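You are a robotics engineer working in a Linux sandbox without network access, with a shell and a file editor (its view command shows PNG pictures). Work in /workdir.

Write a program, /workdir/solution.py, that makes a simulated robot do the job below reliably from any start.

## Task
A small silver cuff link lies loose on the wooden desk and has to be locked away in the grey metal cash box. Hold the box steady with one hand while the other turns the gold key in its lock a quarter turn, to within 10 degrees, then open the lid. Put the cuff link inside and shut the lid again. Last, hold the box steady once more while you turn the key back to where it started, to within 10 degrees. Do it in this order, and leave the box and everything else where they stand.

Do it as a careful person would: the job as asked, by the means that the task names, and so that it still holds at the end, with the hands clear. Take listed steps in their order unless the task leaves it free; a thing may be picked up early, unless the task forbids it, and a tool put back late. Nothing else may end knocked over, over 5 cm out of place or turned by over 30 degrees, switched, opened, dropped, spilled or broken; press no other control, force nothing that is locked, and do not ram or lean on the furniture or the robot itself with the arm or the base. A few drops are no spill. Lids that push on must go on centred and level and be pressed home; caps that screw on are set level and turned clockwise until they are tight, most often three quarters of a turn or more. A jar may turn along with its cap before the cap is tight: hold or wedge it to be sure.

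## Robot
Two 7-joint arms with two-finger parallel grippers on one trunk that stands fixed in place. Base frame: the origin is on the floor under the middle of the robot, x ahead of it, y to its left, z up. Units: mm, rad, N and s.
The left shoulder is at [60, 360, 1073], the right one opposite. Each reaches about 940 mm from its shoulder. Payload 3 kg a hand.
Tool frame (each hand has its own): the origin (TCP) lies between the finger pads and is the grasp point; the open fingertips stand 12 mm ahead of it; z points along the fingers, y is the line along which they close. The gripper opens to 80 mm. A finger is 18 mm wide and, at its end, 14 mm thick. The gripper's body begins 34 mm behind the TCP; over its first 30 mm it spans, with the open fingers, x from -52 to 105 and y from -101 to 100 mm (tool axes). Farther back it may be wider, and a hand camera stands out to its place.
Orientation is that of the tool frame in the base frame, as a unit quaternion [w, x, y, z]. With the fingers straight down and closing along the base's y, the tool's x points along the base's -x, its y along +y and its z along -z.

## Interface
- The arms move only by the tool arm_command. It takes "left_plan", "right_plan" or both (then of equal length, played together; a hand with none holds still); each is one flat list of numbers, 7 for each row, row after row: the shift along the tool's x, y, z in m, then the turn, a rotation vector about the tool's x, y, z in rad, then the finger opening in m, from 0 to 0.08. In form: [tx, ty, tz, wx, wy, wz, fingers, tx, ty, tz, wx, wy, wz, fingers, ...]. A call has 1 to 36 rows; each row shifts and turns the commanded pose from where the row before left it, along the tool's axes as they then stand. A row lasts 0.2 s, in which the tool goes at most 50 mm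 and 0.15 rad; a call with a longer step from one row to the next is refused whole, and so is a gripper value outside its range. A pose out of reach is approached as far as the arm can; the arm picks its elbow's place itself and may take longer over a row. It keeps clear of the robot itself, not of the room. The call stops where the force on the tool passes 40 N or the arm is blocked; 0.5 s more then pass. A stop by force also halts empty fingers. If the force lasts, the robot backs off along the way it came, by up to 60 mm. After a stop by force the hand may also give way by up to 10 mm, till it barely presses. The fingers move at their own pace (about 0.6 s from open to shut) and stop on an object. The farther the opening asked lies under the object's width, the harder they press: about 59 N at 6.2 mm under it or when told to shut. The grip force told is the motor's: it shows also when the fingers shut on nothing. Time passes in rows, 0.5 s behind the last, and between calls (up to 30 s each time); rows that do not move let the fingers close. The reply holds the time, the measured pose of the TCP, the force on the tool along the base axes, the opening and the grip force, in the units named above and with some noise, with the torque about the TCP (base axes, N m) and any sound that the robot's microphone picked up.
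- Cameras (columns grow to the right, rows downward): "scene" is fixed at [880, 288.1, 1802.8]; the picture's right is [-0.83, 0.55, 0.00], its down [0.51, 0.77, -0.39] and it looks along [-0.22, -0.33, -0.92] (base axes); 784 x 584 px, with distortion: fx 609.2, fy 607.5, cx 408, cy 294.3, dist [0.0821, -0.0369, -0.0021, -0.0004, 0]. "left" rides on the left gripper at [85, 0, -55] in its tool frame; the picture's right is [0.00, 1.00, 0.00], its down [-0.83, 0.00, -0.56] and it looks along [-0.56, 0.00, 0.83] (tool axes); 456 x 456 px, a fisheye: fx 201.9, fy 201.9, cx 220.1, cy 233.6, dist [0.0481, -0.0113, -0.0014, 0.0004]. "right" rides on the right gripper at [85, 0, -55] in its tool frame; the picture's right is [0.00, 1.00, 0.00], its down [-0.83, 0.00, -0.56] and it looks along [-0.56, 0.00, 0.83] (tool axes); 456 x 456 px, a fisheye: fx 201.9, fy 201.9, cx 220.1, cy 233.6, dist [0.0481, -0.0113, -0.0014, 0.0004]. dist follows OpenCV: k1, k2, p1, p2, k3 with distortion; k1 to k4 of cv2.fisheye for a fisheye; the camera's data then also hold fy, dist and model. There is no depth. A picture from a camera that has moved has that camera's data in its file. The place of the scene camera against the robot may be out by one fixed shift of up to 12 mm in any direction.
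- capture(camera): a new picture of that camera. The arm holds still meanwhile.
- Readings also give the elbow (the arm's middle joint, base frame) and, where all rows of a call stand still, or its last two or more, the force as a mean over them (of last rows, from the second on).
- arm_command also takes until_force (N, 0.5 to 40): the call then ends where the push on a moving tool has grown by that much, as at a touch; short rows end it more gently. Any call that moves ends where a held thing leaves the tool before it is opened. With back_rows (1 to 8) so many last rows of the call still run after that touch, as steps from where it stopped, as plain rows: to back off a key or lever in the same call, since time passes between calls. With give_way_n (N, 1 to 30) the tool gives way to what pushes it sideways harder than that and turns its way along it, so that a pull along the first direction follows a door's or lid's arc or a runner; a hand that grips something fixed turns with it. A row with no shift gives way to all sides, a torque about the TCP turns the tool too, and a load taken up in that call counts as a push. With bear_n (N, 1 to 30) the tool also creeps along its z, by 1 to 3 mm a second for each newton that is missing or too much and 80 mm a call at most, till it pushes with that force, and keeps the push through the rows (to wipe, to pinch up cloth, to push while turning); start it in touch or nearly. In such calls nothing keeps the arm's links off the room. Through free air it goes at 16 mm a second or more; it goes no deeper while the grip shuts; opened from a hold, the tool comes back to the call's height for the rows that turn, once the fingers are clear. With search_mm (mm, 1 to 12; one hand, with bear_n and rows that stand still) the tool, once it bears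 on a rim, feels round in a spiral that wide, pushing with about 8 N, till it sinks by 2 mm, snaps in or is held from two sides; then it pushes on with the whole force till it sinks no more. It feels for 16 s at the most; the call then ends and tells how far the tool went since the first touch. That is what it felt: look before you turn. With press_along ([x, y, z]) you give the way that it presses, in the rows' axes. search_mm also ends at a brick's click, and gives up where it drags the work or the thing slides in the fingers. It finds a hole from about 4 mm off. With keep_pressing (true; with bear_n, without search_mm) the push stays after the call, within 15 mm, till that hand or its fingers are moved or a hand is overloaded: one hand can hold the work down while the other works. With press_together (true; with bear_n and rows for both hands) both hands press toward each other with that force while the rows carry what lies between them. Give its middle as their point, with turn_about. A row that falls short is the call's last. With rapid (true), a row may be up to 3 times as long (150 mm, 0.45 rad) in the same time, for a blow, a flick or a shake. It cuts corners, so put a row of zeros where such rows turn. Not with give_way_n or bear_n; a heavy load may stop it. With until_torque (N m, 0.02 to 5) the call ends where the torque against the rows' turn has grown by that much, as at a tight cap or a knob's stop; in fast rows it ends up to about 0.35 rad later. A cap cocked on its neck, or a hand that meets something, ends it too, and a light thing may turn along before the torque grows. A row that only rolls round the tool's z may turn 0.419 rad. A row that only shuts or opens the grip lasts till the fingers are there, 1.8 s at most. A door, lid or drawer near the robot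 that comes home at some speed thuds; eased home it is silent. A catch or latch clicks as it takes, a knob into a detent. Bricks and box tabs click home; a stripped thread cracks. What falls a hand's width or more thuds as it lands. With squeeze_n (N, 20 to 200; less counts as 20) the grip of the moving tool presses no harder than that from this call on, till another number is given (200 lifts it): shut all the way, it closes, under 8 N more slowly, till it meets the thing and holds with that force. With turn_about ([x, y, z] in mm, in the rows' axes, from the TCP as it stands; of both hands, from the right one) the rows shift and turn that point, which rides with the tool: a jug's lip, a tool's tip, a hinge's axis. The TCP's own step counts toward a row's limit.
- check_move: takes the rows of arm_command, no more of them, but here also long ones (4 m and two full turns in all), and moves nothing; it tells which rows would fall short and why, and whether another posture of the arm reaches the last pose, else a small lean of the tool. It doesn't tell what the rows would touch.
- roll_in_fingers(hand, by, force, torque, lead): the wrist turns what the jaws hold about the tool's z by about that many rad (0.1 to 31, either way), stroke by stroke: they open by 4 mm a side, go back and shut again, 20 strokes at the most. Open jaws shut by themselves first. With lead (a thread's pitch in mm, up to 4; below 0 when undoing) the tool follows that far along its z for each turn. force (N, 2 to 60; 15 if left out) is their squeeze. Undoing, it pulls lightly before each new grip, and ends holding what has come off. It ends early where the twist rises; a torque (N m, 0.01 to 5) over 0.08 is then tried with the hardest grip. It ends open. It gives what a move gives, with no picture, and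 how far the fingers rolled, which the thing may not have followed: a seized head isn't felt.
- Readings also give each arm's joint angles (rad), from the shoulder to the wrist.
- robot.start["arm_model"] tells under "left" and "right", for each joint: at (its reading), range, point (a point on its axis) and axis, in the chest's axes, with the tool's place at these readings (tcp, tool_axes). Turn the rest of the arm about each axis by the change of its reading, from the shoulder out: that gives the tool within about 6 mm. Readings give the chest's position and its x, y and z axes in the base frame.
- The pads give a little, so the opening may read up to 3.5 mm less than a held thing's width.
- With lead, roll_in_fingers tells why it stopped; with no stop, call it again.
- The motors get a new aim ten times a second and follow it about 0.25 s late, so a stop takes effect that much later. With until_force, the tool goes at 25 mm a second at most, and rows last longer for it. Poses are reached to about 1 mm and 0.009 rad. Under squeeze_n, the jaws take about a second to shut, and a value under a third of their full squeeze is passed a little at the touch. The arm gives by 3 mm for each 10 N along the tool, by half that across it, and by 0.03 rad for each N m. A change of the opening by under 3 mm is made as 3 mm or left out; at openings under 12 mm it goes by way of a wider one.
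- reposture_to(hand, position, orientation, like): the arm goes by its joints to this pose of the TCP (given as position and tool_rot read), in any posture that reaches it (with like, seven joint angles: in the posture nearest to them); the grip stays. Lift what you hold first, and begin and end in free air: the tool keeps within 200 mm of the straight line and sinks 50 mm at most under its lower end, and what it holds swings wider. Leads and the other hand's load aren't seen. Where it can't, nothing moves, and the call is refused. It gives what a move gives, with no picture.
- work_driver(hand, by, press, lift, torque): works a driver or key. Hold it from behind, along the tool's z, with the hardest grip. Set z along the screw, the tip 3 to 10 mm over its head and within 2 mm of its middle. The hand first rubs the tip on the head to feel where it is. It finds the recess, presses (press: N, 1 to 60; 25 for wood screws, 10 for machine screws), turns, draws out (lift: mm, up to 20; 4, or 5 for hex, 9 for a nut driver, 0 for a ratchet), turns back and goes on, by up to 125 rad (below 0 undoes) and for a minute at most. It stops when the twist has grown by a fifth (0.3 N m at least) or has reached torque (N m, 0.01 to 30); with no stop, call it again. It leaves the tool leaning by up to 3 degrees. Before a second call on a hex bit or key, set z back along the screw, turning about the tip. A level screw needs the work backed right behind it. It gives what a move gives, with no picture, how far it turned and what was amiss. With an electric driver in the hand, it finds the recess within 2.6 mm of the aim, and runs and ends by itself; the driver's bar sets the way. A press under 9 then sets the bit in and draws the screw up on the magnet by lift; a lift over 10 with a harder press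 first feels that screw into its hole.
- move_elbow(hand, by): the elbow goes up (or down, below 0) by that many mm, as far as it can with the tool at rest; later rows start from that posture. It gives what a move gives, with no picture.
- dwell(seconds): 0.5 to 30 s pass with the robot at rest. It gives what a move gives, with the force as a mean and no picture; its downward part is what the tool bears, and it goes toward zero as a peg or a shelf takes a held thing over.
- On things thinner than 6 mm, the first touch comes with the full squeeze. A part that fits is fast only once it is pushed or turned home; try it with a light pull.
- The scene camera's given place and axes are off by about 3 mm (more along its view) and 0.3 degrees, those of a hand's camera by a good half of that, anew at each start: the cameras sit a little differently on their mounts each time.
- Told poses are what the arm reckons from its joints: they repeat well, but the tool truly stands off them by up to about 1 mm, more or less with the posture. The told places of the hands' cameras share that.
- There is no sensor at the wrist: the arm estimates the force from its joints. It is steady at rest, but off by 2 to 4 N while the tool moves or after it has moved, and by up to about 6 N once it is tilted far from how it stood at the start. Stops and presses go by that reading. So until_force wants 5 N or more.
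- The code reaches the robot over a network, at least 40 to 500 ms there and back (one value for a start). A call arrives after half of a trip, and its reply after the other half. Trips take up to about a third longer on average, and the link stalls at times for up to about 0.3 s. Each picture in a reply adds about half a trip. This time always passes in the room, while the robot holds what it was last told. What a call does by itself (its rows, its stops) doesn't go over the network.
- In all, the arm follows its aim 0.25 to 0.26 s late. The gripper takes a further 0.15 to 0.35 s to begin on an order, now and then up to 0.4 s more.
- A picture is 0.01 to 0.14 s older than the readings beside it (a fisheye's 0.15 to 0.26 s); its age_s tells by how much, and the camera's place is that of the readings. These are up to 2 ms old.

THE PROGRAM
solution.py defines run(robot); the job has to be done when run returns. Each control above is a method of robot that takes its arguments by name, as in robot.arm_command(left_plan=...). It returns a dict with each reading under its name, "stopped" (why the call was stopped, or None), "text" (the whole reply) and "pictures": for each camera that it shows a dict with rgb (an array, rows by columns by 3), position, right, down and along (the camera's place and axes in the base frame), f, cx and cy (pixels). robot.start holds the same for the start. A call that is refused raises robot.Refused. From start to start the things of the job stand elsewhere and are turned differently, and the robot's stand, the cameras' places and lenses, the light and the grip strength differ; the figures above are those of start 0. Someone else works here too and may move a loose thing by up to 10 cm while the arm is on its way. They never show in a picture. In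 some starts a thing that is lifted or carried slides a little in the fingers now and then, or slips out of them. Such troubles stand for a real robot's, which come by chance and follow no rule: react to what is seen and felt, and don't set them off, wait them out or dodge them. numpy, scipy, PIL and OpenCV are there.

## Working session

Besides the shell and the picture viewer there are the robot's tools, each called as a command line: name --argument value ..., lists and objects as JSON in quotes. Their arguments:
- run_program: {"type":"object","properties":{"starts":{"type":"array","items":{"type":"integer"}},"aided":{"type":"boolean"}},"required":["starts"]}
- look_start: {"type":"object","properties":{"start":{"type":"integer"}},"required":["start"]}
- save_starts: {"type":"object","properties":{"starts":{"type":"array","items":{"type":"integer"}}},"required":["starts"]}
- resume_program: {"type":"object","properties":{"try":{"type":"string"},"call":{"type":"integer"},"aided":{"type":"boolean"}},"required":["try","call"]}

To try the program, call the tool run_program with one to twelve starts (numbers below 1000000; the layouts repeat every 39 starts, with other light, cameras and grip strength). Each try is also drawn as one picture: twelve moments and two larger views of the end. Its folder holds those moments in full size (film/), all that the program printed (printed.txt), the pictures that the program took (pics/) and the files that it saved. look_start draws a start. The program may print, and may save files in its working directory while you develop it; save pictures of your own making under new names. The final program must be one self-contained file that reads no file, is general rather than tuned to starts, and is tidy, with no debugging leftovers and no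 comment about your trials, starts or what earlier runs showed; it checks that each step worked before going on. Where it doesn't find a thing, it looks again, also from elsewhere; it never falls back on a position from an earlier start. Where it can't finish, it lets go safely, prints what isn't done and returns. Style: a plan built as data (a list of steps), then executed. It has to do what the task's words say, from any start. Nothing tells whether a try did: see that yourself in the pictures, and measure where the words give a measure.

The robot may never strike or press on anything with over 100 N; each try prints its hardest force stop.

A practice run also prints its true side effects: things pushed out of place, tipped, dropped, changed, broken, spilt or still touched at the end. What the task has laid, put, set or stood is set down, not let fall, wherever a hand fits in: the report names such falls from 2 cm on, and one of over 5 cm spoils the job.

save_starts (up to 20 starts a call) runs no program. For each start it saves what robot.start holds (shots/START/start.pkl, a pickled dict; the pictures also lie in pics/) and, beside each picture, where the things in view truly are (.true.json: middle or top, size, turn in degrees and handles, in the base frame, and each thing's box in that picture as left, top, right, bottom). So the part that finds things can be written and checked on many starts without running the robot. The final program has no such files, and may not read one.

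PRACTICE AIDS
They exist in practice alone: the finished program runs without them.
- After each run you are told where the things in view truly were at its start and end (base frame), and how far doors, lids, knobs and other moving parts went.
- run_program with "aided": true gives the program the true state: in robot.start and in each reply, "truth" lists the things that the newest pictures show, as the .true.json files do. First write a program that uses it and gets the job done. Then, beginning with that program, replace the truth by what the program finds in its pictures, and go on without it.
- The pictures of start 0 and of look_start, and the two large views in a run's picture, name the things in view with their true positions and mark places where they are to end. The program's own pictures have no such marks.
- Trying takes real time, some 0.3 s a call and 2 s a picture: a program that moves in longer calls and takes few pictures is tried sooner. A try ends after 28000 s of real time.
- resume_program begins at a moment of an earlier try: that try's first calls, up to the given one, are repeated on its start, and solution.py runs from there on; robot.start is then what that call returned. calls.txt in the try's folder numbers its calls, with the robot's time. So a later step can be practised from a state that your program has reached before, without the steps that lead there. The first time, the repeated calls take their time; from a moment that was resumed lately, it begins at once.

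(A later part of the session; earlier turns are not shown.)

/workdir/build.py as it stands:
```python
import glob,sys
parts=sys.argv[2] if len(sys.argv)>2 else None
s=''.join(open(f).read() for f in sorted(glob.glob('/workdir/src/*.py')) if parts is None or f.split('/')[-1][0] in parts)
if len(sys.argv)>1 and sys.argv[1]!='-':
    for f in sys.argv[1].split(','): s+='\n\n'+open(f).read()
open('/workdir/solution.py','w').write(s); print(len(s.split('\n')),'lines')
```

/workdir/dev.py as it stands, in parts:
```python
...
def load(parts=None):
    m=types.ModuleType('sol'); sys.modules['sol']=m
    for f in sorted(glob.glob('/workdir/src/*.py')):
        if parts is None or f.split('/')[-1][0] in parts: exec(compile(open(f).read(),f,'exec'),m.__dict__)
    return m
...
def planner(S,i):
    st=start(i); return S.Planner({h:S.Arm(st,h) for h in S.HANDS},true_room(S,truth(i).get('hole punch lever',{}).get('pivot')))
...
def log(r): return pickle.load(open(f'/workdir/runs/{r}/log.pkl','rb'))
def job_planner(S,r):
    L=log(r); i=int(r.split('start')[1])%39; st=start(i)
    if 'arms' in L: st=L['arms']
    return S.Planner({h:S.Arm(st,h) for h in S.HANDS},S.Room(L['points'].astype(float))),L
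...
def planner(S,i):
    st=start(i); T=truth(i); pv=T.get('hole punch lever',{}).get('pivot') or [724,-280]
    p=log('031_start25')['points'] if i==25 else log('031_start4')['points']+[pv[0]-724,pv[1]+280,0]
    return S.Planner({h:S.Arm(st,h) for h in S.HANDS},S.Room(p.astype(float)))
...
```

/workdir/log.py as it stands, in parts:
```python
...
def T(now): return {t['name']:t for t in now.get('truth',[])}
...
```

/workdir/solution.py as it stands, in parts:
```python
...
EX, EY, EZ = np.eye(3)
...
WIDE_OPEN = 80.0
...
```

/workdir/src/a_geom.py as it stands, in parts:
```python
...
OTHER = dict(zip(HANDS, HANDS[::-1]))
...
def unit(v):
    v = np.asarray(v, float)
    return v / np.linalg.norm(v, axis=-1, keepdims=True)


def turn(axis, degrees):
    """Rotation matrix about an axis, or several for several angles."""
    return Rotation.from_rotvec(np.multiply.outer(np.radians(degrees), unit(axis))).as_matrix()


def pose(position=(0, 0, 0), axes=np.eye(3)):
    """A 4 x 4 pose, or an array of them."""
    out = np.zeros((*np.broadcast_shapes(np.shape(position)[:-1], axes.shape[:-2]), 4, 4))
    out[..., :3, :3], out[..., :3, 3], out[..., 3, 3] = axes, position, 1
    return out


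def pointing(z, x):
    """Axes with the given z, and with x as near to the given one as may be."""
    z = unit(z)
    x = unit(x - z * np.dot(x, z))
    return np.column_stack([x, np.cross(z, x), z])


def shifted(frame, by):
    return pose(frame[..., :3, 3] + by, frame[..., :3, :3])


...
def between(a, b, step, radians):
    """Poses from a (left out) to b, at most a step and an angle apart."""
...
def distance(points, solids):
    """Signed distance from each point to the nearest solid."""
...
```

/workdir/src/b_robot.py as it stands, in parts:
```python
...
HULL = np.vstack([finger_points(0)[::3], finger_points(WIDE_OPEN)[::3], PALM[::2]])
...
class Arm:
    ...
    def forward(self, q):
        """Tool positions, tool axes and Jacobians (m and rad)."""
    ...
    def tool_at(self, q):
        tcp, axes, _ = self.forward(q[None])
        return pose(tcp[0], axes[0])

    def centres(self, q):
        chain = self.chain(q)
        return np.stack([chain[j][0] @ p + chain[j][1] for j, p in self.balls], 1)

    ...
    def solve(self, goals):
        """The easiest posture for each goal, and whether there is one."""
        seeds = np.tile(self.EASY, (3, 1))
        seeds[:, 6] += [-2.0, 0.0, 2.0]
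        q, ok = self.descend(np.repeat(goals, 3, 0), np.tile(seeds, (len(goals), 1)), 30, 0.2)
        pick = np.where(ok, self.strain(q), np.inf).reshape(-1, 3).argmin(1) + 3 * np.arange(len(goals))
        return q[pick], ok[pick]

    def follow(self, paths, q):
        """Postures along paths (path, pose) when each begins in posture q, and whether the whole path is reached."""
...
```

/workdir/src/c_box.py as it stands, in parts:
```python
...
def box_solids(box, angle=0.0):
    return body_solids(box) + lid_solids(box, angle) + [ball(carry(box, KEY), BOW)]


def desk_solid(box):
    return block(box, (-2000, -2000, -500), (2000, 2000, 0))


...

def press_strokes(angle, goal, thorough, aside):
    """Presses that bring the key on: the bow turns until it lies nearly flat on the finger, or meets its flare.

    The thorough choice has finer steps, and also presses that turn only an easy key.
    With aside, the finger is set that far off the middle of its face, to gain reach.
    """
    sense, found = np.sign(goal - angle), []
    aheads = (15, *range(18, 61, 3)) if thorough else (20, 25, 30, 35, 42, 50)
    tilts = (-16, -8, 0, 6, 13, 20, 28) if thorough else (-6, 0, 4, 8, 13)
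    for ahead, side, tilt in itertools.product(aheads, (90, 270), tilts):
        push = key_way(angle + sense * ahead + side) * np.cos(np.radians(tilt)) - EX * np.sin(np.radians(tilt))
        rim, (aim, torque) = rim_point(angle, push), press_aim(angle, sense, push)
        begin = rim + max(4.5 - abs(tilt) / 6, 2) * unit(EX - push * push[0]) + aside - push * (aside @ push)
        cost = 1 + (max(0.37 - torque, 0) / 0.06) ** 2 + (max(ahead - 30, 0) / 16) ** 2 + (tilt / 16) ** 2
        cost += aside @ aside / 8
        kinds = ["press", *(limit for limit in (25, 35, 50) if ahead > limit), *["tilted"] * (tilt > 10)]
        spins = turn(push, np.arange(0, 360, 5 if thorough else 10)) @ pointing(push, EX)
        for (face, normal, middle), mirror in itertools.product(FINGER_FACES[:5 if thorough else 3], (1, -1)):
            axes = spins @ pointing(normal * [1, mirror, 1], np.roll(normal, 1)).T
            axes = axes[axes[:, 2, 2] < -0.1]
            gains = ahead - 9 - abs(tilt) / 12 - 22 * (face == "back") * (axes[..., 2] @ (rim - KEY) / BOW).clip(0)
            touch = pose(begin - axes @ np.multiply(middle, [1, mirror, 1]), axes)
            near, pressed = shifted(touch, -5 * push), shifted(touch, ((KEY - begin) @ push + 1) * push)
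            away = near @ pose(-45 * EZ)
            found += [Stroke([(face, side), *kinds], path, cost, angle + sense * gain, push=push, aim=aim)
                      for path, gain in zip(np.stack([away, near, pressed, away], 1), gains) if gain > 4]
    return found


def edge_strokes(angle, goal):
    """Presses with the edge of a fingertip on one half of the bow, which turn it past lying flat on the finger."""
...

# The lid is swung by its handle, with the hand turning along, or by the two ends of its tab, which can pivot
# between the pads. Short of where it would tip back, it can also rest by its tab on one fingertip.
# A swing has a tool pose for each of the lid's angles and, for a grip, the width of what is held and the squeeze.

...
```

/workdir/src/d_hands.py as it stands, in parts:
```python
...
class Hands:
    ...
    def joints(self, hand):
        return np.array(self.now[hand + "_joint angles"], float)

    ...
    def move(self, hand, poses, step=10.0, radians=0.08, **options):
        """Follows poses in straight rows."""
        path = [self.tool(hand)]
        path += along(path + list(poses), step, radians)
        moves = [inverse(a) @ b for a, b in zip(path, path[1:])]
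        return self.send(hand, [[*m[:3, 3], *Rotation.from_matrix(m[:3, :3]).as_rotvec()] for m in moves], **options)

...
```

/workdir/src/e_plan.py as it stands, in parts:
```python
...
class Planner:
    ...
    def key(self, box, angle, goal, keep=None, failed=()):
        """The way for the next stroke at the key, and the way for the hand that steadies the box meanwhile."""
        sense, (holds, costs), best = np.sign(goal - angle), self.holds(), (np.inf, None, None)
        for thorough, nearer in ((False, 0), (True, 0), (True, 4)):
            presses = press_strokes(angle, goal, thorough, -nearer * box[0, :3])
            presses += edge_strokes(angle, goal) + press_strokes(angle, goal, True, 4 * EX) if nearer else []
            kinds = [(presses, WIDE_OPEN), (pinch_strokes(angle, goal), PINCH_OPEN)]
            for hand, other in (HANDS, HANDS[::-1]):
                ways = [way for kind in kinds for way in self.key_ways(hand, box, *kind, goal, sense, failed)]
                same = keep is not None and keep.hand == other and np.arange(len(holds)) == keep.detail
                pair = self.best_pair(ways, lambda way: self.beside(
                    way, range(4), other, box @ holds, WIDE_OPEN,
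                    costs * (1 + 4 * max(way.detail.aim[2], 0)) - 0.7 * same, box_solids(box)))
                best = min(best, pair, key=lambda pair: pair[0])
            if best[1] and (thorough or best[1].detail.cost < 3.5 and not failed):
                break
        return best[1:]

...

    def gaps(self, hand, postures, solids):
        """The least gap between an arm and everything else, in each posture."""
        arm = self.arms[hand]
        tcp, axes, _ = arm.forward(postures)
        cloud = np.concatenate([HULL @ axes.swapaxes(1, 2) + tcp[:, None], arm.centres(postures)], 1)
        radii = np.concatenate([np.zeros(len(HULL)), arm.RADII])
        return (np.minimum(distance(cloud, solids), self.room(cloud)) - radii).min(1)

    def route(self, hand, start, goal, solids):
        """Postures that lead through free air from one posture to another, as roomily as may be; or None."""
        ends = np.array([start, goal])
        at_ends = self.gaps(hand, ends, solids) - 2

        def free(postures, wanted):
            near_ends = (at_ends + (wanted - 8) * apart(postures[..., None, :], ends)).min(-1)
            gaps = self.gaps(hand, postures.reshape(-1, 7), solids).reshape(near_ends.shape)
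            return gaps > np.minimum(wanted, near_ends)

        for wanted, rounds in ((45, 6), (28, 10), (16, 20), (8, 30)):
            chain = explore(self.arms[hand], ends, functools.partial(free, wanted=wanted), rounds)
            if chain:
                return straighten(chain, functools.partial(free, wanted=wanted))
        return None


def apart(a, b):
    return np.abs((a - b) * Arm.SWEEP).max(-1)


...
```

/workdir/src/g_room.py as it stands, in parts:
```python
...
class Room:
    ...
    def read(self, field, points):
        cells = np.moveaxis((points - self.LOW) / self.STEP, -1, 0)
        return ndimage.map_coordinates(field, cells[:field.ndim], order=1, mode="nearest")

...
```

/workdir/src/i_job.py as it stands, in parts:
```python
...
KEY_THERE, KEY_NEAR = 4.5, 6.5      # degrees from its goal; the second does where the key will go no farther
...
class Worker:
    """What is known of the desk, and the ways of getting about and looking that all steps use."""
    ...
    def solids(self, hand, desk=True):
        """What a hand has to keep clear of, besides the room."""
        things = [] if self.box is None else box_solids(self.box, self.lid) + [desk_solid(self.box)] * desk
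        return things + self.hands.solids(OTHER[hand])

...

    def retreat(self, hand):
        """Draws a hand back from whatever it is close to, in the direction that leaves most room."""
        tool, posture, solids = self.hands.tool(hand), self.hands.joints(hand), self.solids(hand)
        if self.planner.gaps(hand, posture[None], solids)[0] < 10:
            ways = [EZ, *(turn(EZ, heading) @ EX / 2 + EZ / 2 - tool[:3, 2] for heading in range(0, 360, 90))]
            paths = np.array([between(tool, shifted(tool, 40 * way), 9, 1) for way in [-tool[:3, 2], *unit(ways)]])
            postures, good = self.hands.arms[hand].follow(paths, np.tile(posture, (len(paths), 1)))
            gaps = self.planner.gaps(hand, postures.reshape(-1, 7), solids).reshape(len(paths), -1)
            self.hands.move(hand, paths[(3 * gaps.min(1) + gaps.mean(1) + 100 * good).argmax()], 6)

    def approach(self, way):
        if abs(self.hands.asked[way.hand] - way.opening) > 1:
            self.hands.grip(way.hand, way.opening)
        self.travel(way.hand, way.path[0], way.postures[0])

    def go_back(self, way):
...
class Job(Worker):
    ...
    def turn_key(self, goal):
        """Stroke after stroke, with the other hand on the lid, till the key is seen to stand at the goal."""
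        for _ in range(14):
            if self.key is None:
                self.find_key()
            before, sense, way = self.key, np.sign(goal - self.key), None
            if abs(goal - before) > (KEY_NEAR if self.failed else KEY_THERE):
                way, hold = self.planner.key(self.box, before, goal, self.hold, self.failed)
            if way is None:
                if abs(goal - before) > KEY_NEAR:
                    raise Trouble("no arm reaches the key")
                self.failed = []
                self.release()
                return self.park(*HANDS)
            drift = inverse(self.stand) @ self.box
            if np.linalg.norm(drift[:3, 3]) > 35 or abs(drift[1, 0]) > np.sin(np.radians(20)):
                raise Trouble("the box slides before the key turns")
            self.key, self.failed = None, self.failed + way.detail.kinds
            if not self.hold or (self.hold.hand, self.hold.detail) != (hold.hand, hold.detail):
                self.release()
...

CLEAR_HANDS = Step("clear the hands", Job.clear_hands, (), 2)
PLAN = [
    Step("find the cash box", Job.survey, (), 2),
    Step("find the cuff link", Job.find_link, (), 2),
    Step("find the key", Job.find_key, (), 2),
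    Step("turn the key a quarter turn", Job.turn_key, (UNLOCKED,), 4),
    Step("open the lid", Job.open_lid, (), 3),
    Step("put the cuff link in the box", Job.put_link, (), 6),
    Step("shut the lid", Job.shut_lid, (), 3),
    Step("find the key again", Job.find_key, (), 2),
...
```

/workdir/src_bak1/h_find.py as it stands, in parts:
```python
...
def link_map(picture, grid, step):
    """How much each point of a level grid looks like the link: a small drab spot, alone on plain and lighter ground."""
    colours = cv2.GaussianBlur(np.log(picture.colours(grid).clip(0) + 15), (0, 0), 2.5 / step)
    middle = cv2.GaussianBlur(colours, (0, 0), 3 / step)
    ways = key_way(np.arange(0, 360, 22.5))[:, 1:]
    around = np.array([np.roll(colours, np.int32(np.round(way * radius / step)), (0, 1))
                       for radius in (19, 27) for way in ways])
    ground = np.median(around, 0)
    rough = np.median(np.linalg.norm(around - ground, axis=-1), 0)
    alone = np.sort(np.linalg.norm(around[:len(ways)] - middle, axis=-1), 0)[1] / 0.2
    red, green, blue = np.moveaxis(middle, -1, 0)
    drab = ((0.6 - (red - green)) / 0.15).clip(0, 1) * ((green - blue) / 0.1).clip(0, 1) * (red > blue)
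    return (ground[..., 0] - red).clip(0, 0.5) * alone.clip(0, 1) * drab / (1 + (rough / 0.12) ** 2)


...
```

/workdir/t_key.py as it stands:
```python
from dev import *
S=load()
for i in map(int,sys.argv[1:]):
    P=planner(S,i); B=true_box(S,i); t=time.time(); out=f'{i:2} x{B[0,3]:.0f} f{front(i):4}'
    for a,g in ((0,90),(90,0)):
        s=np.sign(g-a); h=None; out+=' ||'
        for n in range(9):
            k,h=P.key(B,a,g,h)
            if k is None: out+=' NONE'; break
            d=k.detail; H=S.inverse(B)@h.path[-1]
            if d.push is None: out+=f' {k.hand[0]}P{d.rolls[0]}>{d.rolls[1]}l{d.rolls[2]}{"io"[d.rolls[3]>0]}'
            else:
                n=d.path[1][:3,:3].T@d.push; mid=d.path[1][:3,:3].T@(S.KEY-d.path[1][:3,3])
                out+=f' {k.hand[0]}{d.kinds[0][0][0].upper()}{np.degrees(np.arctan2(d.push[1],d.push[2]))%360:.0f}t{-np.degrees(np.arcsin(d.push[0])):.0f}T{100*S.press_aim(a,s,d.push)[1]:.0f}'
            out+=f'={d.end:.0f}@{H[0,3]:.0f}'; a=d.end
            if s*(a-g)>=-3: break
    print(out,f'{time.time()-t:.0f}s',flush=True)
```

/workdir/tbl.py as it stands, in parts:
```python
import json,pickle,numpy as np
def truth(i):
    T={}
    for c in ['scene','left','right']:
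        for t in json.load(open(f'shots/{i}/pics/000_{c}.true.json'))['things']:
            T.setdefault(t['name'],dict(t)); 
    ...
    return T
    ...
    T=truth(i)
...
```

```bash
cd /workdir; cat > t_travel.py <<'E'
"collects all logged travels: (run, hand, joint stages, solids, durations)"
from dev import *
import os
S=load(); out={}
for d in sorted(glob.glob('runs/03[5-9]_*')+glob.glob('runs/04[0-9]_*')):
    if not os.path.exists(d+'/log.pkl'): continue
    r=d[5:]; P,L=job_planner(S,r); last=None; box=None; lid=0; cur=None; C=[]
    for e in L['trace']:
        if 'left_position' not in e: continue
        tt={t['name']:t for t in e.get('truth',[])}
        if last is not None and box is not None and (e['call']=='reposture_to' or 'retreat' in e['who']):
            h=e['hand']; o=S.OTHER[h]; q0=np.array(last[h+'_joint angles']); qo=np.array(last[o+'_joint angles']); kind='retreat' if 'retreat' in e['who'] else 'travel'
            if cur is None or cur['hand']!=h or cur['kind']!=kind or kind=='retreat':
                sol=S.box_solids(box,lid)+[S.desk_solid(box)]+P.arms[o].solids(qo,P.arms[o].tool_at(qo),80)
                cur=dict(hand=h,kind=kind,q=[q0],solids=sol,dt=[],who=e['who'][2:4],t=e['t']); C.append(cur)
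            cur['q'].append(np.array(e[h+'_joint angles'])); cur['dt'].append(e['t']-last['t'])
        else: cur=None
        if 'cash box' in tt: b=tt['cash box']; box=S.pose([*b['centre'][:2],760],S.turn(S.EZ,b['yaw']-90))
        lid=tt.get('cash box lid',{}).get('now',lid); last=e
    out[r]=C
pickle.dump(out,open('v/travels.pkl','wb'))
rows=[]; G=[]
for r,C in out.items():
    P,L=job_planner(S,r); room=P.room; far=lambda p:np.full(p.shape[:-1],1e3)
    for c in C:
        if c['kind']!='travel': continue
        arm=P.arms[c['hand']]
        for k,(a,b) in enumerate(zip(c['q'],c['q'][1:])):
            Q=np.linspace(a,b,12); P.room=far; g1=P.gaps(c['hand'],Q,c['solids']); P.room=room; g2=P.gaps(c['hand'],Q,[])
            g1,g2=(g.reshape(12,-1).min(1) for g in(g1,g2))
            mm=np.linalg.norm(np.diff(arm.forward(Q)[0],axis=0),axis=1).sum()
            if k: rows.append((np.abs(b-a).max(),mm,c['dt'][k]))
            G.append((g1[2:-2].min(),g2[2:-2].min(),mm,r,round(c['t'])))
rows=np.array(rows); print(len(out),'runs',len(G),'legs')
for lo,hi in ((0,.08),(.08,.15),(.15,.25),(.25,.4),(.4,.6),(.6,.8),(.8,1.1)):
    m=(rows[:,0]>=lo)&(rows[:,0]<hi); print(f'{lo}-{hi} rad n{m.sum()} mm {np.median(rows[m,1]):.0f} max {rows[m,1].max():.0f} dt {np.percentile(rows[m,2],10):.2f} {np.median(rows[m,2]):.2f}') if m.any() else 0
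g=np.array([x[:3] for x in G])
for t in (0,4,8,12,16,22,28): print('mid-leg gap <',t,'solids',(g[:,0]<t).sum(),'room',(g[:,1]<t).sum())
for x in sorted(G,key=lambda x:min(x[:2]))[:22]: print('%.0f %.0f len %.0f %s t%d'%x,end=' | ')
E
timeout 560 python3 t_travel.py
```

```text
27 runs 3954 legs
0-0.08 rad n18 mm 31 max 81 dt 0.90 1.05
0.08-0.15 rad n55 mm 71 max 144 dt 0.90 1.10
0.15-0.25 rad n159 mm 90 max 186 dt 1.10 1.30
0.25-0.4 rad n291 mm 90 max 374 dt 1.30 1.50
0.4-0.6 rad n299 mm 122 max 456 dt 1.50 1.70
0.6-0.8 rad n692 mm 132 max 454 dt 1.80 2.00
0.8-1.1 rad n1162 mm 120 max 563 dt 2.00 2.20
mid-leg gap < 0 solids 0 room 2
mid-leg gap < 4 solids 1 room 2
mid-leg gap < 8 solids 3 room 5
mid-leg gap < 12 solids 14 room 12
mid-leg gap < 16 solids 61 room 29
mid-leg gap < 22 solids 176 room 143
mid-leg gap < 28 solids 322 room 302
16 -32 len 157 041_start10 t796 | 3 -26 len 42 041_start10 t800 | 18 5 len 0 041_start10 t684 | 16 7 len 128 040_start44 t769 | 8 26 len 375 037_start54 t447 | 8 129 len 29 037_start46 t298 | 13 8 len 26 040_start44 t810 | 8 13 len 17 037_start44 t247 | 9 19 len 96 037_start44 t204 | 11 9 len 67 040_start44 t810 | 10 35 len 82 037_start39 t437 | 10 22 len 86 039_start234473 t968 | 25 10 len 54 041_start10 t628 | 10 10 len 12 040_start44 t810 | 10 11 len 79 040_start234473 t1238 | 21 10 len 54 036_start62 t648 | 40 10 len 91 041_start10 t628 | 15 10 len 169 041_start10 t672 | 11 16 len 59 037_start44 t247 | 12 31 len 60 037_start44 t317 | 12 130 len 233 036_start69 t437 | 12 32 len 57 040_start234473 t949 | 
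```

```bash
cd /workdir; python3 - <<'E'
p='src/e_plan.py'; s=open(p).read()
a=s.index('    def gaps(self'); b=s.index('        for wanted, rounds in')
s=s[:a]+'''    def gaps(self, hand, postures, solids):
        """Two least gaps for each posture: between the arm and the solids, and between the arm and the room."""
        arm = self.arms[hand]
        tcp, axes, _ = arm.forward(postures.reshape(-1, 7))
        cloud = np.concatenate([HULL @ axes.swapaxes(1, 2) + tcp[:, None], arm.centres(postures.reshape(-1, 7))], 1)
        radii = np.concatenate([np.zeros(len(HULL)), arm.RADII])
        gaps = (np.stack([distance(cloud, solids), self.room(cloud)], 1) - radii).min(2)
        return gaps.reshape(*postures.shape[:-1], 2)

    def route(self, hand, start, goal, solids):
        """Postures that lead through free air from one posture to another, as roomily as may be; or None.

        A gap may be under the wanted one only near an end at which that same gap is.
        """
        ends = np.array([start, goal])
        at_ends = self.gaps(hand, ends, solids) - 2

        def free(postures, wanted):
            growth = wanted - 8 + 3 * np.maximum(4 - at_ends, 0)
            near_ends = (at_ends + growth * apart(postures[..., None, :], ends)[..., None]).min(-2)
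            return (self.gaps(hand, postures, solids) > np.minimum(wanted, near_ends)).all(-1)

'''+s[b:]
open(p,'w').write(s)
p='src/i_job.py'; s=open(p).read()
a=s.index('    def retreat(self'); b=s.index('    def approach(')
s=s[:a]+'''    def retreat(self, hand):
        """Draws a hand back from whatever it is close to, if that gives it room without closing in on another thing."""
        tool, posture, solids = self.hands.tool(hand), self.hands.joints(hand), self.solids(hand)
        now, back = self.planner.gaps(hand, posture, solids), -tool[:3, 2]
        if now.min() < 10:
            ways = unit([back, *(way for way in itertools.product((-1, 0, 1), repeat=3) if way @ back > -0.1)])
            paths = np.array([between(tool, shifted(tool, 40 * way), 9, 1) for way in ways[np.isfinite(ways[:, 0])]])
            postures, good = self.hands.arms[hand].follow(paths, np.tile(posture, (len(paths), 1)))
            gaps = self.planner.gaps(hand, postures, solids)
            good &= (gaps > np.minimum(now - 3, 10)).all((1, 2)) & (gaps[:, -1].min(1) > now.min() + 3)
            if good.any():
                merit = gaps.min(2).mean(1) + 10 * ways @ back
                self.hands.move(hand, paths[good][merit[good].argmax()], 6)

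'''+s[b:]
s=s.replace("(way for way in itertools.product((-1, 0, 1), repeat=3) if way @ back > -0.1)])","(way for way in itertools.product((-1, 0, 1), repeat=3) if way @ back > 0)])").replace("for way in ways[np.isfinite(ways[:, 0])]])","for way in ways])")
s=s.replace('''                if abs(goal - before) > KEY_NEAR:
                    raise Trouble''','''                if abs(goal - before) > KEY_NEAR:
                    self.key = None
                    raise Trouble''')
open(p,'w').write(s)
E
cat > t_travel2.py <<'E'
from dev import *
import types
S=load(); np.set_printoptions(suppress=True,precision=0); out=pickle.load(open('v/travels.pkl','rb')); part=int(sys.argv[1]); n=0; slow=[]
for i,(r,C) in enumerate(out.items()):
    if i%2!=part: continue
    P,L=job_planner(S,r)
    for c in C:
        h=c['hand']; q0,q1=c['q'][0],c['q'][-1]
        if c['kind']=='retreat':
            got=[]; H=types.SimpleNamespace(tool=lambda h:P.arms[h].tool_at(q0),joints=lambda h:q0,arms=P.arms,move=lambda h,p,s:got.append(p))
            S.Worker.retreat(types.SimpleNamespace(hands=H,planner=P,solids=lambda h:c['solids']),h); T=P.arms[h].tool_at(q0)
            e=got and P.arms[h].follow(got[0][None],q0[None])[0][0,-1]
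            print(r,round(c['t']),'retreat',P.gaps(h,q0,c['solids']),'old',P.gaps(h,q1,c['solids']),'new',*([P.gaps(h,e,c['solids']),(got[0][-1]-T)[:3,3],'back',-40*T[:3,2]] if got else ['stay']))
        elif P.gaps(h,np.array([q0,q1]),c['solids']).min()<22:
            t=time.time(); R=P.route(h,q0,q1,c['solids']); n+=1; slow.append(time.time()-t)
            if R is None: print(r,round(c['t']),'NO ROUTE',c['who'],P.gaps(h,np.array([q0,q1]),c['solids']).ravel())
print(n,'tight travels; times',np.percentile(slow,[50,90,100])*1000)
E
(timeout 570 python3 t_travel2.py 0 > v/a.txt 2>&1 & timeout 570 python3 t_travel2.py 1 > v/b.txt 2>&1 & wait); cat v/a.txt v/b.txt
```

```text
035_start69 412 retreat [  3. 226.] old [ 34. 250.] new [ 38. 253.] [-23.  23.  23.] back [-34.  19.  10.]
035_start69 431 retreat [  1. 224.] old [ 34. 249.] new [ 33. 249.] [-34.  19.  10.] back [-34.  19.  10.]
035_start69 451 retreat [  2. 224.] old [ 40. 243.] new [ 34. 249.] [-34.  19.  10.] back [-34.  19.  10.]
036_start75 277 retreat [  7. 151.] old [ 34. 151.] new [ 36. 140.] [ 0. 28. 28.] back [ 0. -0. 40.]
041_start10 718 retreat [18.  5.] old [ 40. -15.] new [26. 11.] [  0. -40.   0.] back [ -1. -28.  28.]
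041_start10 743 retreat [ 40. -15.] old [ 64. -23.] new [26.  6.] [  0. -28. -28.] back [ -1. -28.  28.]
041_start10 767 retreat [ 64. -23.] old [101. -36.] new stay
041_start10 790 retreat [101. -36.] old [139. -39.] new stay
041_start10 798 retreat [ -1. -15.] old [ 27. -23.] new [ 5. -8.] [  0. -40.   0.] back [  9. -28.  27.]
167 tight travels; times [ 120. 1122. 3035.]
036_start69 437 NO ROUTE ['approach', 'turn_key'] [265. 330.  22.  50.]
155 tight travels; times [ 157. 1035. 5754.]
```

```bash
cd /workdir; cat > t_tmp.py <<'E'
from dev import *
S=load(); out=pickle.load(open('v/travels.pkl','rb')); np.set_printoptions(suppress=True,precision=1)
O=types.ModuleType('old'); sys.modules['old']=O
for f in sorted(glob.glob('/workdir/src_bak7/*.py')): exec(compile(open(f).read(),f,'exec'),O.__dict__)
r='036_start69'; c=[c for c in out[r] if round(c['t'])==437 or (c['kind']=='travel' and abs(c['t']-437)<1)][0]
for M in (O,S):
    P,L=job_planner(M,r); R=P.route(c['hand'],c['q'][0],c['q'][-1],c['solids']); print(M.__name__,R and len(R))
Q=np.vstack([np.linspace(a,b,6) for a,b in zip(c['q'],c['q'][1:])]); print(P.gaps(c['hand'],Q,c['solids']).min(0),len(c['q']))
r='041_start10'; P,L=job_planner(S,r); home=S.pose((400,-330,1150),S.pointing(-S.EZ,-S.EX)); qh=P.arms['right'].solve(home[None])[0][0]
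for c in out[r]:
    if c['kind']=='retreat':
        R=P.route('right',c['q'][0],qh,c['solids'])
        print(round(c['t']),R and (len(R),P.gaps('right',np.vstack([np.linspace(a,b,30) for a,b in zip(R,R[1:])]),c['solids']).min(0)))
E
timeout 500 python3 t_tmp.py; python3 build.py log.py; awk 'length>120' src/*.py
```

```text
old None
sol None
[11.5 42.5] 4
718 (5, array([16.9,  5.4]))
743 (4, array([ 23.5, -15. ]))
767 (5, array([ 38.7, -23.2]))
790 (5, array([ 21.9, -36. ]))
798 (6, array([ -1.4, -15.2]))
1858 lines
```

```bash
cd /workdir; rm -rf src_bak8; cp -r src src_bak8
```

```text
(no output)
```

run_program --starts '[10,49,66]' --aided true

```text
start 10: the program ran to its end; ended at 1459 s after 768 calls; force stops 2, the hardest at 47 N; side effects: none; picture: runs/042_start10/film.png
truly, at the start (base frame, mm): cash box middle [713.0, 4.0, 786.0], turned 83.0 degrees; cash box key middle [810.0, -8.0, 793.0], turned to 0.0 degrees (shut 0.0, open 90.0); cash box lid middle [715.0, 4.0, 836.0], turned to -0.0 degrees (shut 0.0, open 105.0); cuff link middle [572.0, 300.0, 768.0], turned 164.0 degrees; hole punch lever middle [635.0, -280.0, 818.0], turned to -0.0 degrees (shut 0.0, open 16.0); invoice card middle [710.0, 345.0, 760.0], turned -86.0 degrees; gift receipt card middle [710.0, 200.0, 760.0], turned -93.0 degrees
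truly, at the end (base frame, mm): cash box middle [714.0, 3.0, 787.0], turned 83.0 degrees; cash box key middle [811.0, -9.0, 793.0], turned to 37.8 degrees (shut 0.0, open 90.0); cash box lid middle [716.0, 3.0, 836.0], turned to -0.0 degrees (shut 0.0, open 105.0); cuff link middle [742.0, -1.0, 772.0], turned 149.0 degrees; hole punch lever middle [635.0, -280.0, 818.0], turned to -0.0 degrees (shut 0.0, open 16.0)
truly, parts that move: cash box key turns from 0 (shut) to 90 (open) degrees: 0 at the start, 0 to 78.5 on the way, 37.8 at the end; cash box lid turns from 0 (shut) to 105 (open) degrees: -0 at the start, -0 to 105 on the way, -0 at the end; hole punch lever turns from 0 (shut) to 16 (open) degrees: -0 at the start, -0 to -0 on the way, -0 at the end; top drawer slides from 0 (shut) to 315 (open) mm: 0 at the start, 0 to 0 on the way, 0 at the end; blocks drawer slides from 0 (shut) to 150 (open) mm: 0 at the start, 0 to 0 on the way, 0 at the end; slides drawer slides from 0 (shut) to 150 (open) mm: -0 at the start, -0 to -0 on the way, -0 at the end; stamps drawer slides from 0 (shut) to 150 (open) mm: 0 at the start, 0 to 0 on the way, 0 at the end; old cards drawer slides from 0 (shut) to 150 (open) mm: 0 at the start, 0 to 0 on the way, 0 at the end
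L5 21@457,-631 21|L5 23@463,-622 13|L3 5@568,-605 4|L3 4@445,-617 4|L3 16@-0,-0|kNone/0 s0.37|k0/0|h|rE123=24|k33/36|h|rE143=44|k74/61|h|rG164=90|k60/61|rG150=90|k63/63|rG153=90|k82/77|rG172=90|k83/77|rG173=90|k83/78|rG173=90|k76/78|rG166=90|k82/78|rG172=90|k70/78|rG160=90|k84/78|[1061s]|rH105 l|w8|lid105/105.0(5,1,1)|top95|L1 13@-2,-0|w16|in1|w8|lid0/-0.0|[1188s]|k83/78|h|rE125=45|k46/38|Trying to turn the key back: no arm reaches the key
k38/38|Trying to turn the key back: no arm reaches the key
k38/38|Trying to turn the key back: no arm reaches the key
k40/38|Trying to turn the key back: no arm reaches the key
[1459s]|Not done: turn the key back; clear the hands

start 49: the program ran to its end; ended at 865 s after 464 calls; force stops 0; side effects: none; picture: runs/042_start49/film.png
truly, at the start (base frame, mm): cash box middle [713.0, 4.0, 786.0], turned 82.0 degrees; cash box key middle [810.0, -9.0, 793.0], turned to 0.0 degrees (shut 0.0, open 90.0); cash box lid middle [715.0, 4.0, 836.0], turned to -0.0 degrees (shut 0.0, open 105.0); cuff link middle [572.0, 300.0, 768.0], turned 164.0 degrees; hole punch lever middle [635.0, -280.0, 818.0], turned to -0.0 degrees (shut 0.0, open 16.0); hole punch middle [645.0, -280.0, 779.0], turned -90.0 degrees; invoice card middle [710.0, 345.0, 760.0], turned -86.0 degrees
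truly, at the end (base frame, mm): cash box middle [714.0, 3.0, 787.0], turned 83.0 degrees; cash box key middle [811.0, -9.0, 793.0], turned to 41.8 degrees (shut 0.0, open 90.0); cash box lid middle [717.0, 3.0, 836.0], turned to -0.0 degrees (shut 0.0, open 105.0); cuff link middle [739.0, -1.0, 772.0], turned 148.0 degrees; hole punch lever middle [635.0, -280.0, 818.0], turned to -0.0 degrees (shut 0.0, open 16.0)
truly, parts that move: cash box key turns from 0 (shut) to 90 (open) degrees: 0 at the start, 0 to 88.5 on the way, 41.8 at the end; cash box lid turns from 0 (shut) to 105 (open) degrees: -0 at the start, -0 to 105 on the way, -0 at the end; hole punch lever turns from 0 (shut) to 16 (open) degrees: -0 at the start, -0 to -0 on the way, -0 at the end; adding machine plus key slides from 0 (shut) to 4 (open) mm: -0 at the start, -0 to -0 on the way, -0 at the end; adding machine minus key slides from 0 (shut) to 4 (open) mm: -0 at the start, -0 to -0 on the way, -0 at the end; adding machine times key slides from 0 (shut) to 4 (open) mm: -0 at the start, -0 to -0 on the way, -0 at the end; adding machine clear key slides from 0 (shut) to 4 (open) mm: -0 at the start, -0 to -0 on the way, -0 at the end; adding machine three key slides from 0 (shut) to 4 (open) mm: -0 at the start, -0 to -0 on the way, -0 at the end
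L5 42@-2,-2 40|L5 30@462,-621 13|L3 36@1,-0 3|kNone/0 s0.36|k0/0|h|rE126=26|k44/42|h|Trying to turn the key a quarter turn: it found no way there; nothing moved
k41/42|h|Trying to turn the key a quarter turn: it found no way there; nothing moved
k41/42|h|rG131=83|k87/88|[487s]|rH105 l|w8|lid97/105.0(5,3,-0)|top94|L1 59@-2,-0|w17|in1|w8|lid0/-0.0|[612s]|k89/88|h|rE128=48|k53/42|Trying to turn the key back: no arm reaches the key
k44/42|Trying to turn the key back: no arm reaches the key
k42/42|Trying to turn the key back: no arm reaches the key
k42/42|Trying to turn the key back: no arm reaches the key
[865s]|Not done: turn the key back; clear the hands

start 66: the program ran to its end; ended at 221 s after 99 calls; force stops 0; side effects: none; picture: runs/042_start66/film.png
truly, at the start (base frame, mm): cash box middle [790.0, 97.0, 787.0], turned 102.0 degrees; cash box key middle [886.0, 118.0, 794.0], turned to 0.0 degrees (shut 0.0, open 90.0); cash box lid middle [793.0, 97.0, 837.0], turned to -0.0 degrees (shut 0.0, open 105.0); cuff link middle [668.0, 236.0, 768.0], turned -177.0 degrees; hole punch lever middle [735.0, -230.0, 818.0], turned to -0.0 degrees (shut 0.0, open 16.0); hole punch middle [745.0, -230.0, 779.0], turned -90.0 degrees
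truly, at the end (base frame, mm): cash box middle [790.0, 97.0, 787.0], turned 102.0 degrees; cash box key middle [886.0, 118.0, 794.0], turned to 0.0 degrees (shut 0.0, open 90.0); cash box lid middle [793.0, 97.0, 837.0], turned to -0.0 degrees (shut 0.0, open 105.0); cuff link middle [668.0, 236.0, 768.0], turned -177.0 degrees
truly, parts that move: cash box key turns from 0 (shut) to 90 (open) degrees: 0 at the start, 0 to 0 on the way, 0 at the end; cash box lid turns from 0 (shut) to 105 (open) degrees: -0 at the start, -0 to -0 on the way, -0 at the end; hole punch lever turns from 0 (shut) to 16 (open) degrees: -0 at the start, -0 to -0 on the way, -0 at the end; adding machine plus key slides from 0 (shut) to 4 (open) mm: -0 at the start, -0 to -0 on the way, -0 at the end; adding machine minus key slides from 0 (shut) to 4 (open) mm: -0 at the start, -0 to -0 on the way, -0 at the end; adding machine times key slides from 0 (shut) to 4 (open) mm: -0 at the start, -0 to -0 on the way, -0 at the end; adding machine clear key slides from 0 (shut) to 4 (open) mm: -0 at the start, -0 to -0 on the way, -0 at the end; adding machine three key slides from 0 (shut) to 4 (open) mm: -0 at the start, -0 to -0 on the way, -0 at the end
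L5 30@-5,-2 12|L5 10@332,160 9|L3 36@2,-2|kNone/0 s0.29|k0/0|Trying to turn the key a quarter turn: no arm reaches the key
k0/0|Trying to turn the key a quarter turn: no arm reaches the key
k0/0|Trying to turn the key a quarter turn: no arm reaches the key
k0/0|Trying to turn the key a quarter turn: no arm reaches the key
[201s]|[220s]|Not done: turn the key a quarter turn; open the lid; put the cuff link in the box; shut the lid; find the key again; turn the key back; clear the hands
```

```bash
cd /workdir; ls -d runs/03[5-9]_* runs/04* | wc -l; for d in runs/03[5-9]_* runs/04*; do grep -o "Trying to [^|]*" $d/printed.txt | cut -c1-90 | sed "s/$/ @$(( $(echo $d | sed 's/.*start//') % 39 ))/"; done | sort | uniq -c | sort -k4
```

```text
40
      2 Trying to clear the hands: the right arm was stopped on its way: stopped (right hand): the @10
      1 Trying to find the key: it found no way there; nothing moved @5
      1 Trying to open the lid: the cuff link has gone from its place @35
      1 Trying to open the lid: the fingers missed the cuff link @36
      3 Trying to open the lid: the fingers missed the lid @30
      1 Trying to put the cuff link in the box: the cuff link has gone from its place @11
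      1 Trying to put the cuff link in the box: the cuff link has gone from its place @24
      1 Trying to put the cuff link in the box: the cuff link has gone from its place @26
      1 Trying to put the cuff link in the box: the cuff link has gone from its place @5
      1 Trying to put the cuff link in the box: the cuff link is not to be seen in the box @26
      3 Trying to turn the key a quarter turn: it found no way there; nothing moved @10
      1 Trying to turn the key a quarter turn: it found no way there; nothing moved @16
      1 Trying to turn the key a quarter turn: it found no way there; nothing moved @26
      1 Trying to turn the key a quarter turn: it found no way there; nothing moved @5
      4 Trying to turn the key a quarter turn: no arm reaches the key @27
      4 Trying to turn the key a quarter turn: no arm reaches the key @5
      1 Trying to turn the key back: it found no way there; nothing moved @26
      1 Trying to turn the key back: it found no way there; nothing moved @5
     12 Trying to turn the key back: no arm reaches the key @10
      4 Trying to turn the key back: no arm reaches the key @14
     12 Trying to turn the key back: no arm reaches the key @5
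```

```bash
cd /workdir; python3 - <<'E'
p='src/c_box.py'; s=open(p).read()
s=s.replace('''

# The lid is swung by its handle''','''

def far_strokes(angle, goal, nearer):
    """The last resort for a key at the end of reach: the finger is set nearer, or farther from the box, or on edge."""
    presses = [stroke for way in (nearer, EX) for stroke in press_strokes(angle, goal, True, 4 * way)]
    return presses + edge_strokes(angle, goal)


# The lid is swung by its handle''')
s=s.replace("def press_strokes(angle, goal, thorough, aside):","def press_strokes(angle, goal, thorough, aside=0 * EX):")
open(p,'w').write(s)
p='src/e_plan.py'; s=open(p).read()
a=s.index('        for thorough, nearer in'); b=s.index('            kinds = [(presses, WIDE_OPEN)')
s=s[:a]+'''        for thorough, last_resort in ((False, False), (True, False), (True, True)):
            presses = far_strokes(angle, goal, -box[0, :3]) if last_resort else press_strokes(angle, goal, thorough)
'''+s[b:]
open(p,'w').write(s)
p='src/i_job.py'; s=open(p).read()
for a,b in (('Job.clear_hands, (), 2','Job.clear_hands, (), 3'),('Job.survey, (), 2','Job.survey, (), 3'),('Job.find_link, (), 2','Job.find_link, (), 3'),('Job.find_key, (), 2','Job.find_key, (), 3'),('LOCKED,), 4','LOCKED,), 6'),('Job.open_lid, (), 3','Job.open_lid, (), 4'),('Job.shut_lid, (), 3','Job.shut_lid, (), 4')):
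    assert a in s; s=s.replace(a,b)
open(p,'w').write(s)
E
python3 build.py -; awk 'length>120' solution.py; grep -n "truth\|pickle\|open(" solution.py; diff solution_038.py solution.py | head -190; (timeout 280 python3 t_key.py 5 & timeout 280 python3 t_key.py 0 14 & wait)
python3 - <<'E'
import random
r=random.SystemRandom()
s=[r.randrange(100,1000000) for _ in range(10)]
print(s)
E
```

```text
1778 lines
316a317
> EDGE_LEVER = 8.0                            # a fingertip's edge is set this far from the key's axis
360c361
< def press_strokes(angle, goal, thorough, aside):
---
> def press_strokes(angle, goal, thorough, aside=0 * EX):
388a390,415
> def edge_strokes(angle, goal):
>     """Presses with the edge of a fingertip on one half of the bow, which turn it past lying flat on the finger."""
>     sense, found = np.sign(goal - angle), []
>     for past, side, tilt in itertools.product(range(-12, 41, 4), (90, 270), range(0, 13, 3)):
>         gain, push = min(abs(goal - angle), 50 - past), key_way(angle + side)
>         half = sense * np.cross(EX, push)
>         end = key_way(angle - sense * past + side) * np.cos(np.radians(tilt)) - EX * np.sin(np.radians(tilt))
>         begin = KEY + EDGE_LEVER * half - BOW_THICK / 2 * push
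>         for spin, flip, mirror, out in itertools.product(range(-24, 25, 4), (1, -1), (1, -1), (3, 6, 9)):
>             axes = turn(end, spin) @ pointing(end, flip * EX)
>             edge = (-flip * out, 47 * mirror - 7 * np.sign(axes[:, 1] @ half), FINGER_TIP)
>             touch = pose(begin - axes @ edge, axes)
>             near, pressed = shifted(touch, -5 * push), shifted(touch, EDGE_LEVER * np.radians(gain) * push)
>             away = near @ pose(-45 * EZ)
>             cost = 6 + max(past, 0) / 6 + (7 * axes[:, 0] @ push) ** 2 + (spin / 12) ** 2 + (out / 7) ** 2
>             found.append(Stroke(["edge", ("edge", past // 12)], [away, near, pressed, away], cost,
>                                 angle + sense * gain, push=push, aim=push))
>     return found
> 
> 
> def far_strokes(angle, goal, nearer):
>     """The last resort for a key at the end of reach: the finger is set nearer, or farther from the box, or on edge."""
>     presses = [stroke for way in (nearer, EX) for stroke in press_strokes(angle, goal, True, 4 * way)]
>     return presses + edge_strokes(angle, goal)
> 
> 
667,668c694,695
<         for thorough, nearer in ((False, 0), (True, 0), (True, 4)):
<             presses = press_strokes(angle, goal, thorough, -nearer * box[0, :3])
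---
>         for thorough, last_resort in ((False, False), (True, False), (True, True)):
>             presses = far_strokes(angle, goal, -box[0, :3]) if last_resort else press_strokes(angle, goal, thorough)
795c822
<         """The least gap between an arm and everything else, in each posture."""
---
>         """Two least gaps for each posture: between the arm and the solids, and between the arm and the room."""
797,798c824,825
<         tcp, axes, _ = arm.forward(postures)
<         cloud = np.concatenate([HULL @ axes.swapaxes(1, 2) + tcp[:, None], arm.centres(postures)], 1)
---
>         tcp, axes, _ = arm.forward(postures.reshape(-1, 7))
>         cloud = np.concatenate([HULL @ axes.swapaxes(1, 2) + tcp[:, None], arm.centres(postures.reshape(-1, 7))], 1)
800c827,828
<         return (np.minimum(distance(cloud, solids), self.room(cloud)) - radii).min(1)
---
>         gaps = (np.stack([distance(cloud, solids), self.room(cloud)], 1) - radii).min(2)
>         return gaps.reshape(*postures.shape[:-1], 2)
803c831,834
<         """Postures that lead through free air from one posture to another, as roomily as may be; or None."""
---
>         """Postures that lead through free air from one posture to another, as roomily as may be; or None.
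> 
>         A gap may be under the wanted one only near an end at which that same gap is.
>         """
808,810c839,841
<             near_ends = (at_ends + (wanted - 8) * apart(postures[..., None, :], ends)).min(-1)
<             gaps = self.gaps(hand, postures.reshape(-1, 7), solids).reshape(near_ends.shape)
<             return gaps > np.minimum(wanted, near_ends)
---
>             growth = wanted - 8 + 3 * np.maximum(4 - at_ends, 0)
>             near_ends = (at_ends + growth * apart(postures[..., None, :], ends)[..., None]).min(-2)
>             return (self.gaps(hand, postures, solids) > np.minimum(wanted, near_ends)).all(-1)
1305c1336
<         """Draws a hand back from whatever it is close to, in the direction that leaves most room."""
---
>         """Draws a hand back from whatever it is close to, if that gives it room without closing in on another thing."""
1307,1309c1338,1341
<         if self.planner.gaps(hand, posture[None], solids)[0] < 10:
<             ways = [EZ, *(turn(EZ, heading) @ EX / 2 + EZ / 2 - tool[:3, 2] for heading in range(0, 360, 90))]
<             paths = np.array([between(tool, shifted(tool, 40 * way), 9, 1) for way in [-tool[:3, 2], *unit(ways)]])
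---
>         now, back = self.planner.gaps(hand, posture, solids), -tool[:3, 2]
>         if now.min() < 10:
>             ways = unit([back, *(way for way in itertools.product((-1, 0, 1), repeat=3) if way @ back > 0)])
>             paths = np.array([between(tool, shifted(tool, 40 * way), 9, 1) for way in ways])
1311,1312c1343,1347
<             gaps = self.planner.gaps(hand, postures.reshape(-1, 7), solids).reshape(len(paths), -1)
<             self.hands.move(hand, paths[(3 * gaps.min(1) + gaps.mean(1) + 100 * good).argmax()], 6)
---
>             gaps = self.planner.gaps(hand, postures, solids)
>             good &= (gaps > np.minimum(now - 3, 10)).all((1, 2)) & (gaps[:, -1].min(1) > now.min() + 3)
>             if good.any():
>                 merit = gaps.min(2).mean(1) + 10 * ways @ back
>                 self.hands.move(hand, paths[good][merit[good].argmax()], 6)
1525a1561
>                     self.key = None
1681a1718,1719
>         if not link_inside(self.picture(hand), self.box):
>             raise Trouble("the cuff link is not to be seen in the box")
1703c1741
< CLEAR_HANDS = Step("clear the hands", Job.clear_hands, (), 2)
---
> CLEAR_HANDS = Step("clear the hands", Job.clear_hands, (), 3)
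1705,1709c1743,1747
<     Step("find the cash box", Job.survey, (), 2),
<     Step("find the cuff link", Job.find_link, (), 2),
<     Step("find the key", Job.find_key, (), 2),
<     Step("turn the key a quarter turn", Job.turn_key, (UNLOCKED,), 4),
<     Step("open the lid", Job.open_lid, (), 3),
---
>     Step("find the cash box", Job.survey, (), 3),
>     Step("find the cuff link", Job.find_link, (), 3),
>     Step("find the key", Job.find_key, (), 3),
>     Step("turn the key a quarter turn", Job.turn_key, (UNLOCKED,), 6),
>     Step("open the lid", Job.open_lid, (), 4),
1711,1713c1749,1751
<     Step("shut the lid", Job.shut_lid, (), 3),
<     Step("find the key again", Job.find_key, (), 2),
<     Step("turn the key back", Job.turn_key, (LOCKED,), 4),
---
>     Step("shut the lid", Job.shut_lid, (), 4),
>     Step("find the key again", Job.find_key, (), 3),
>     Step("turn the key back", Job.turn_key, (LOCKED,), 6),
 0 x793 f 119 || lP25>25l35o=25@25 lB150t8T34=50@25 lE182t8T32=83@0 lP-30>-15l35o=98@25 || lP30>-30l35o=30@25 lP-5>-5l30o=-5@25 49s
 5 x741 f -25 || rE129t6T28=30@0 rE144t4T38=45@0 rE135t-0T9=90@0 || rE144t6T34=64@0 rE124t8T35=43@0 rE133t-0T10=0@0 62s
14 x866 f  68 || lF138t13T26=38@25 lB153t8T36=53@25 lB158t6T36=59@25 lE191t8T32=91@-25 || lP318t-6T15=58@25 lB282t-0T13=22@-25 lE250t13T17=-10@-25 13s
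[931949, 708221, 233707, 375011, 679111, 485906, 979566, 567070, 564990, 638963]
```

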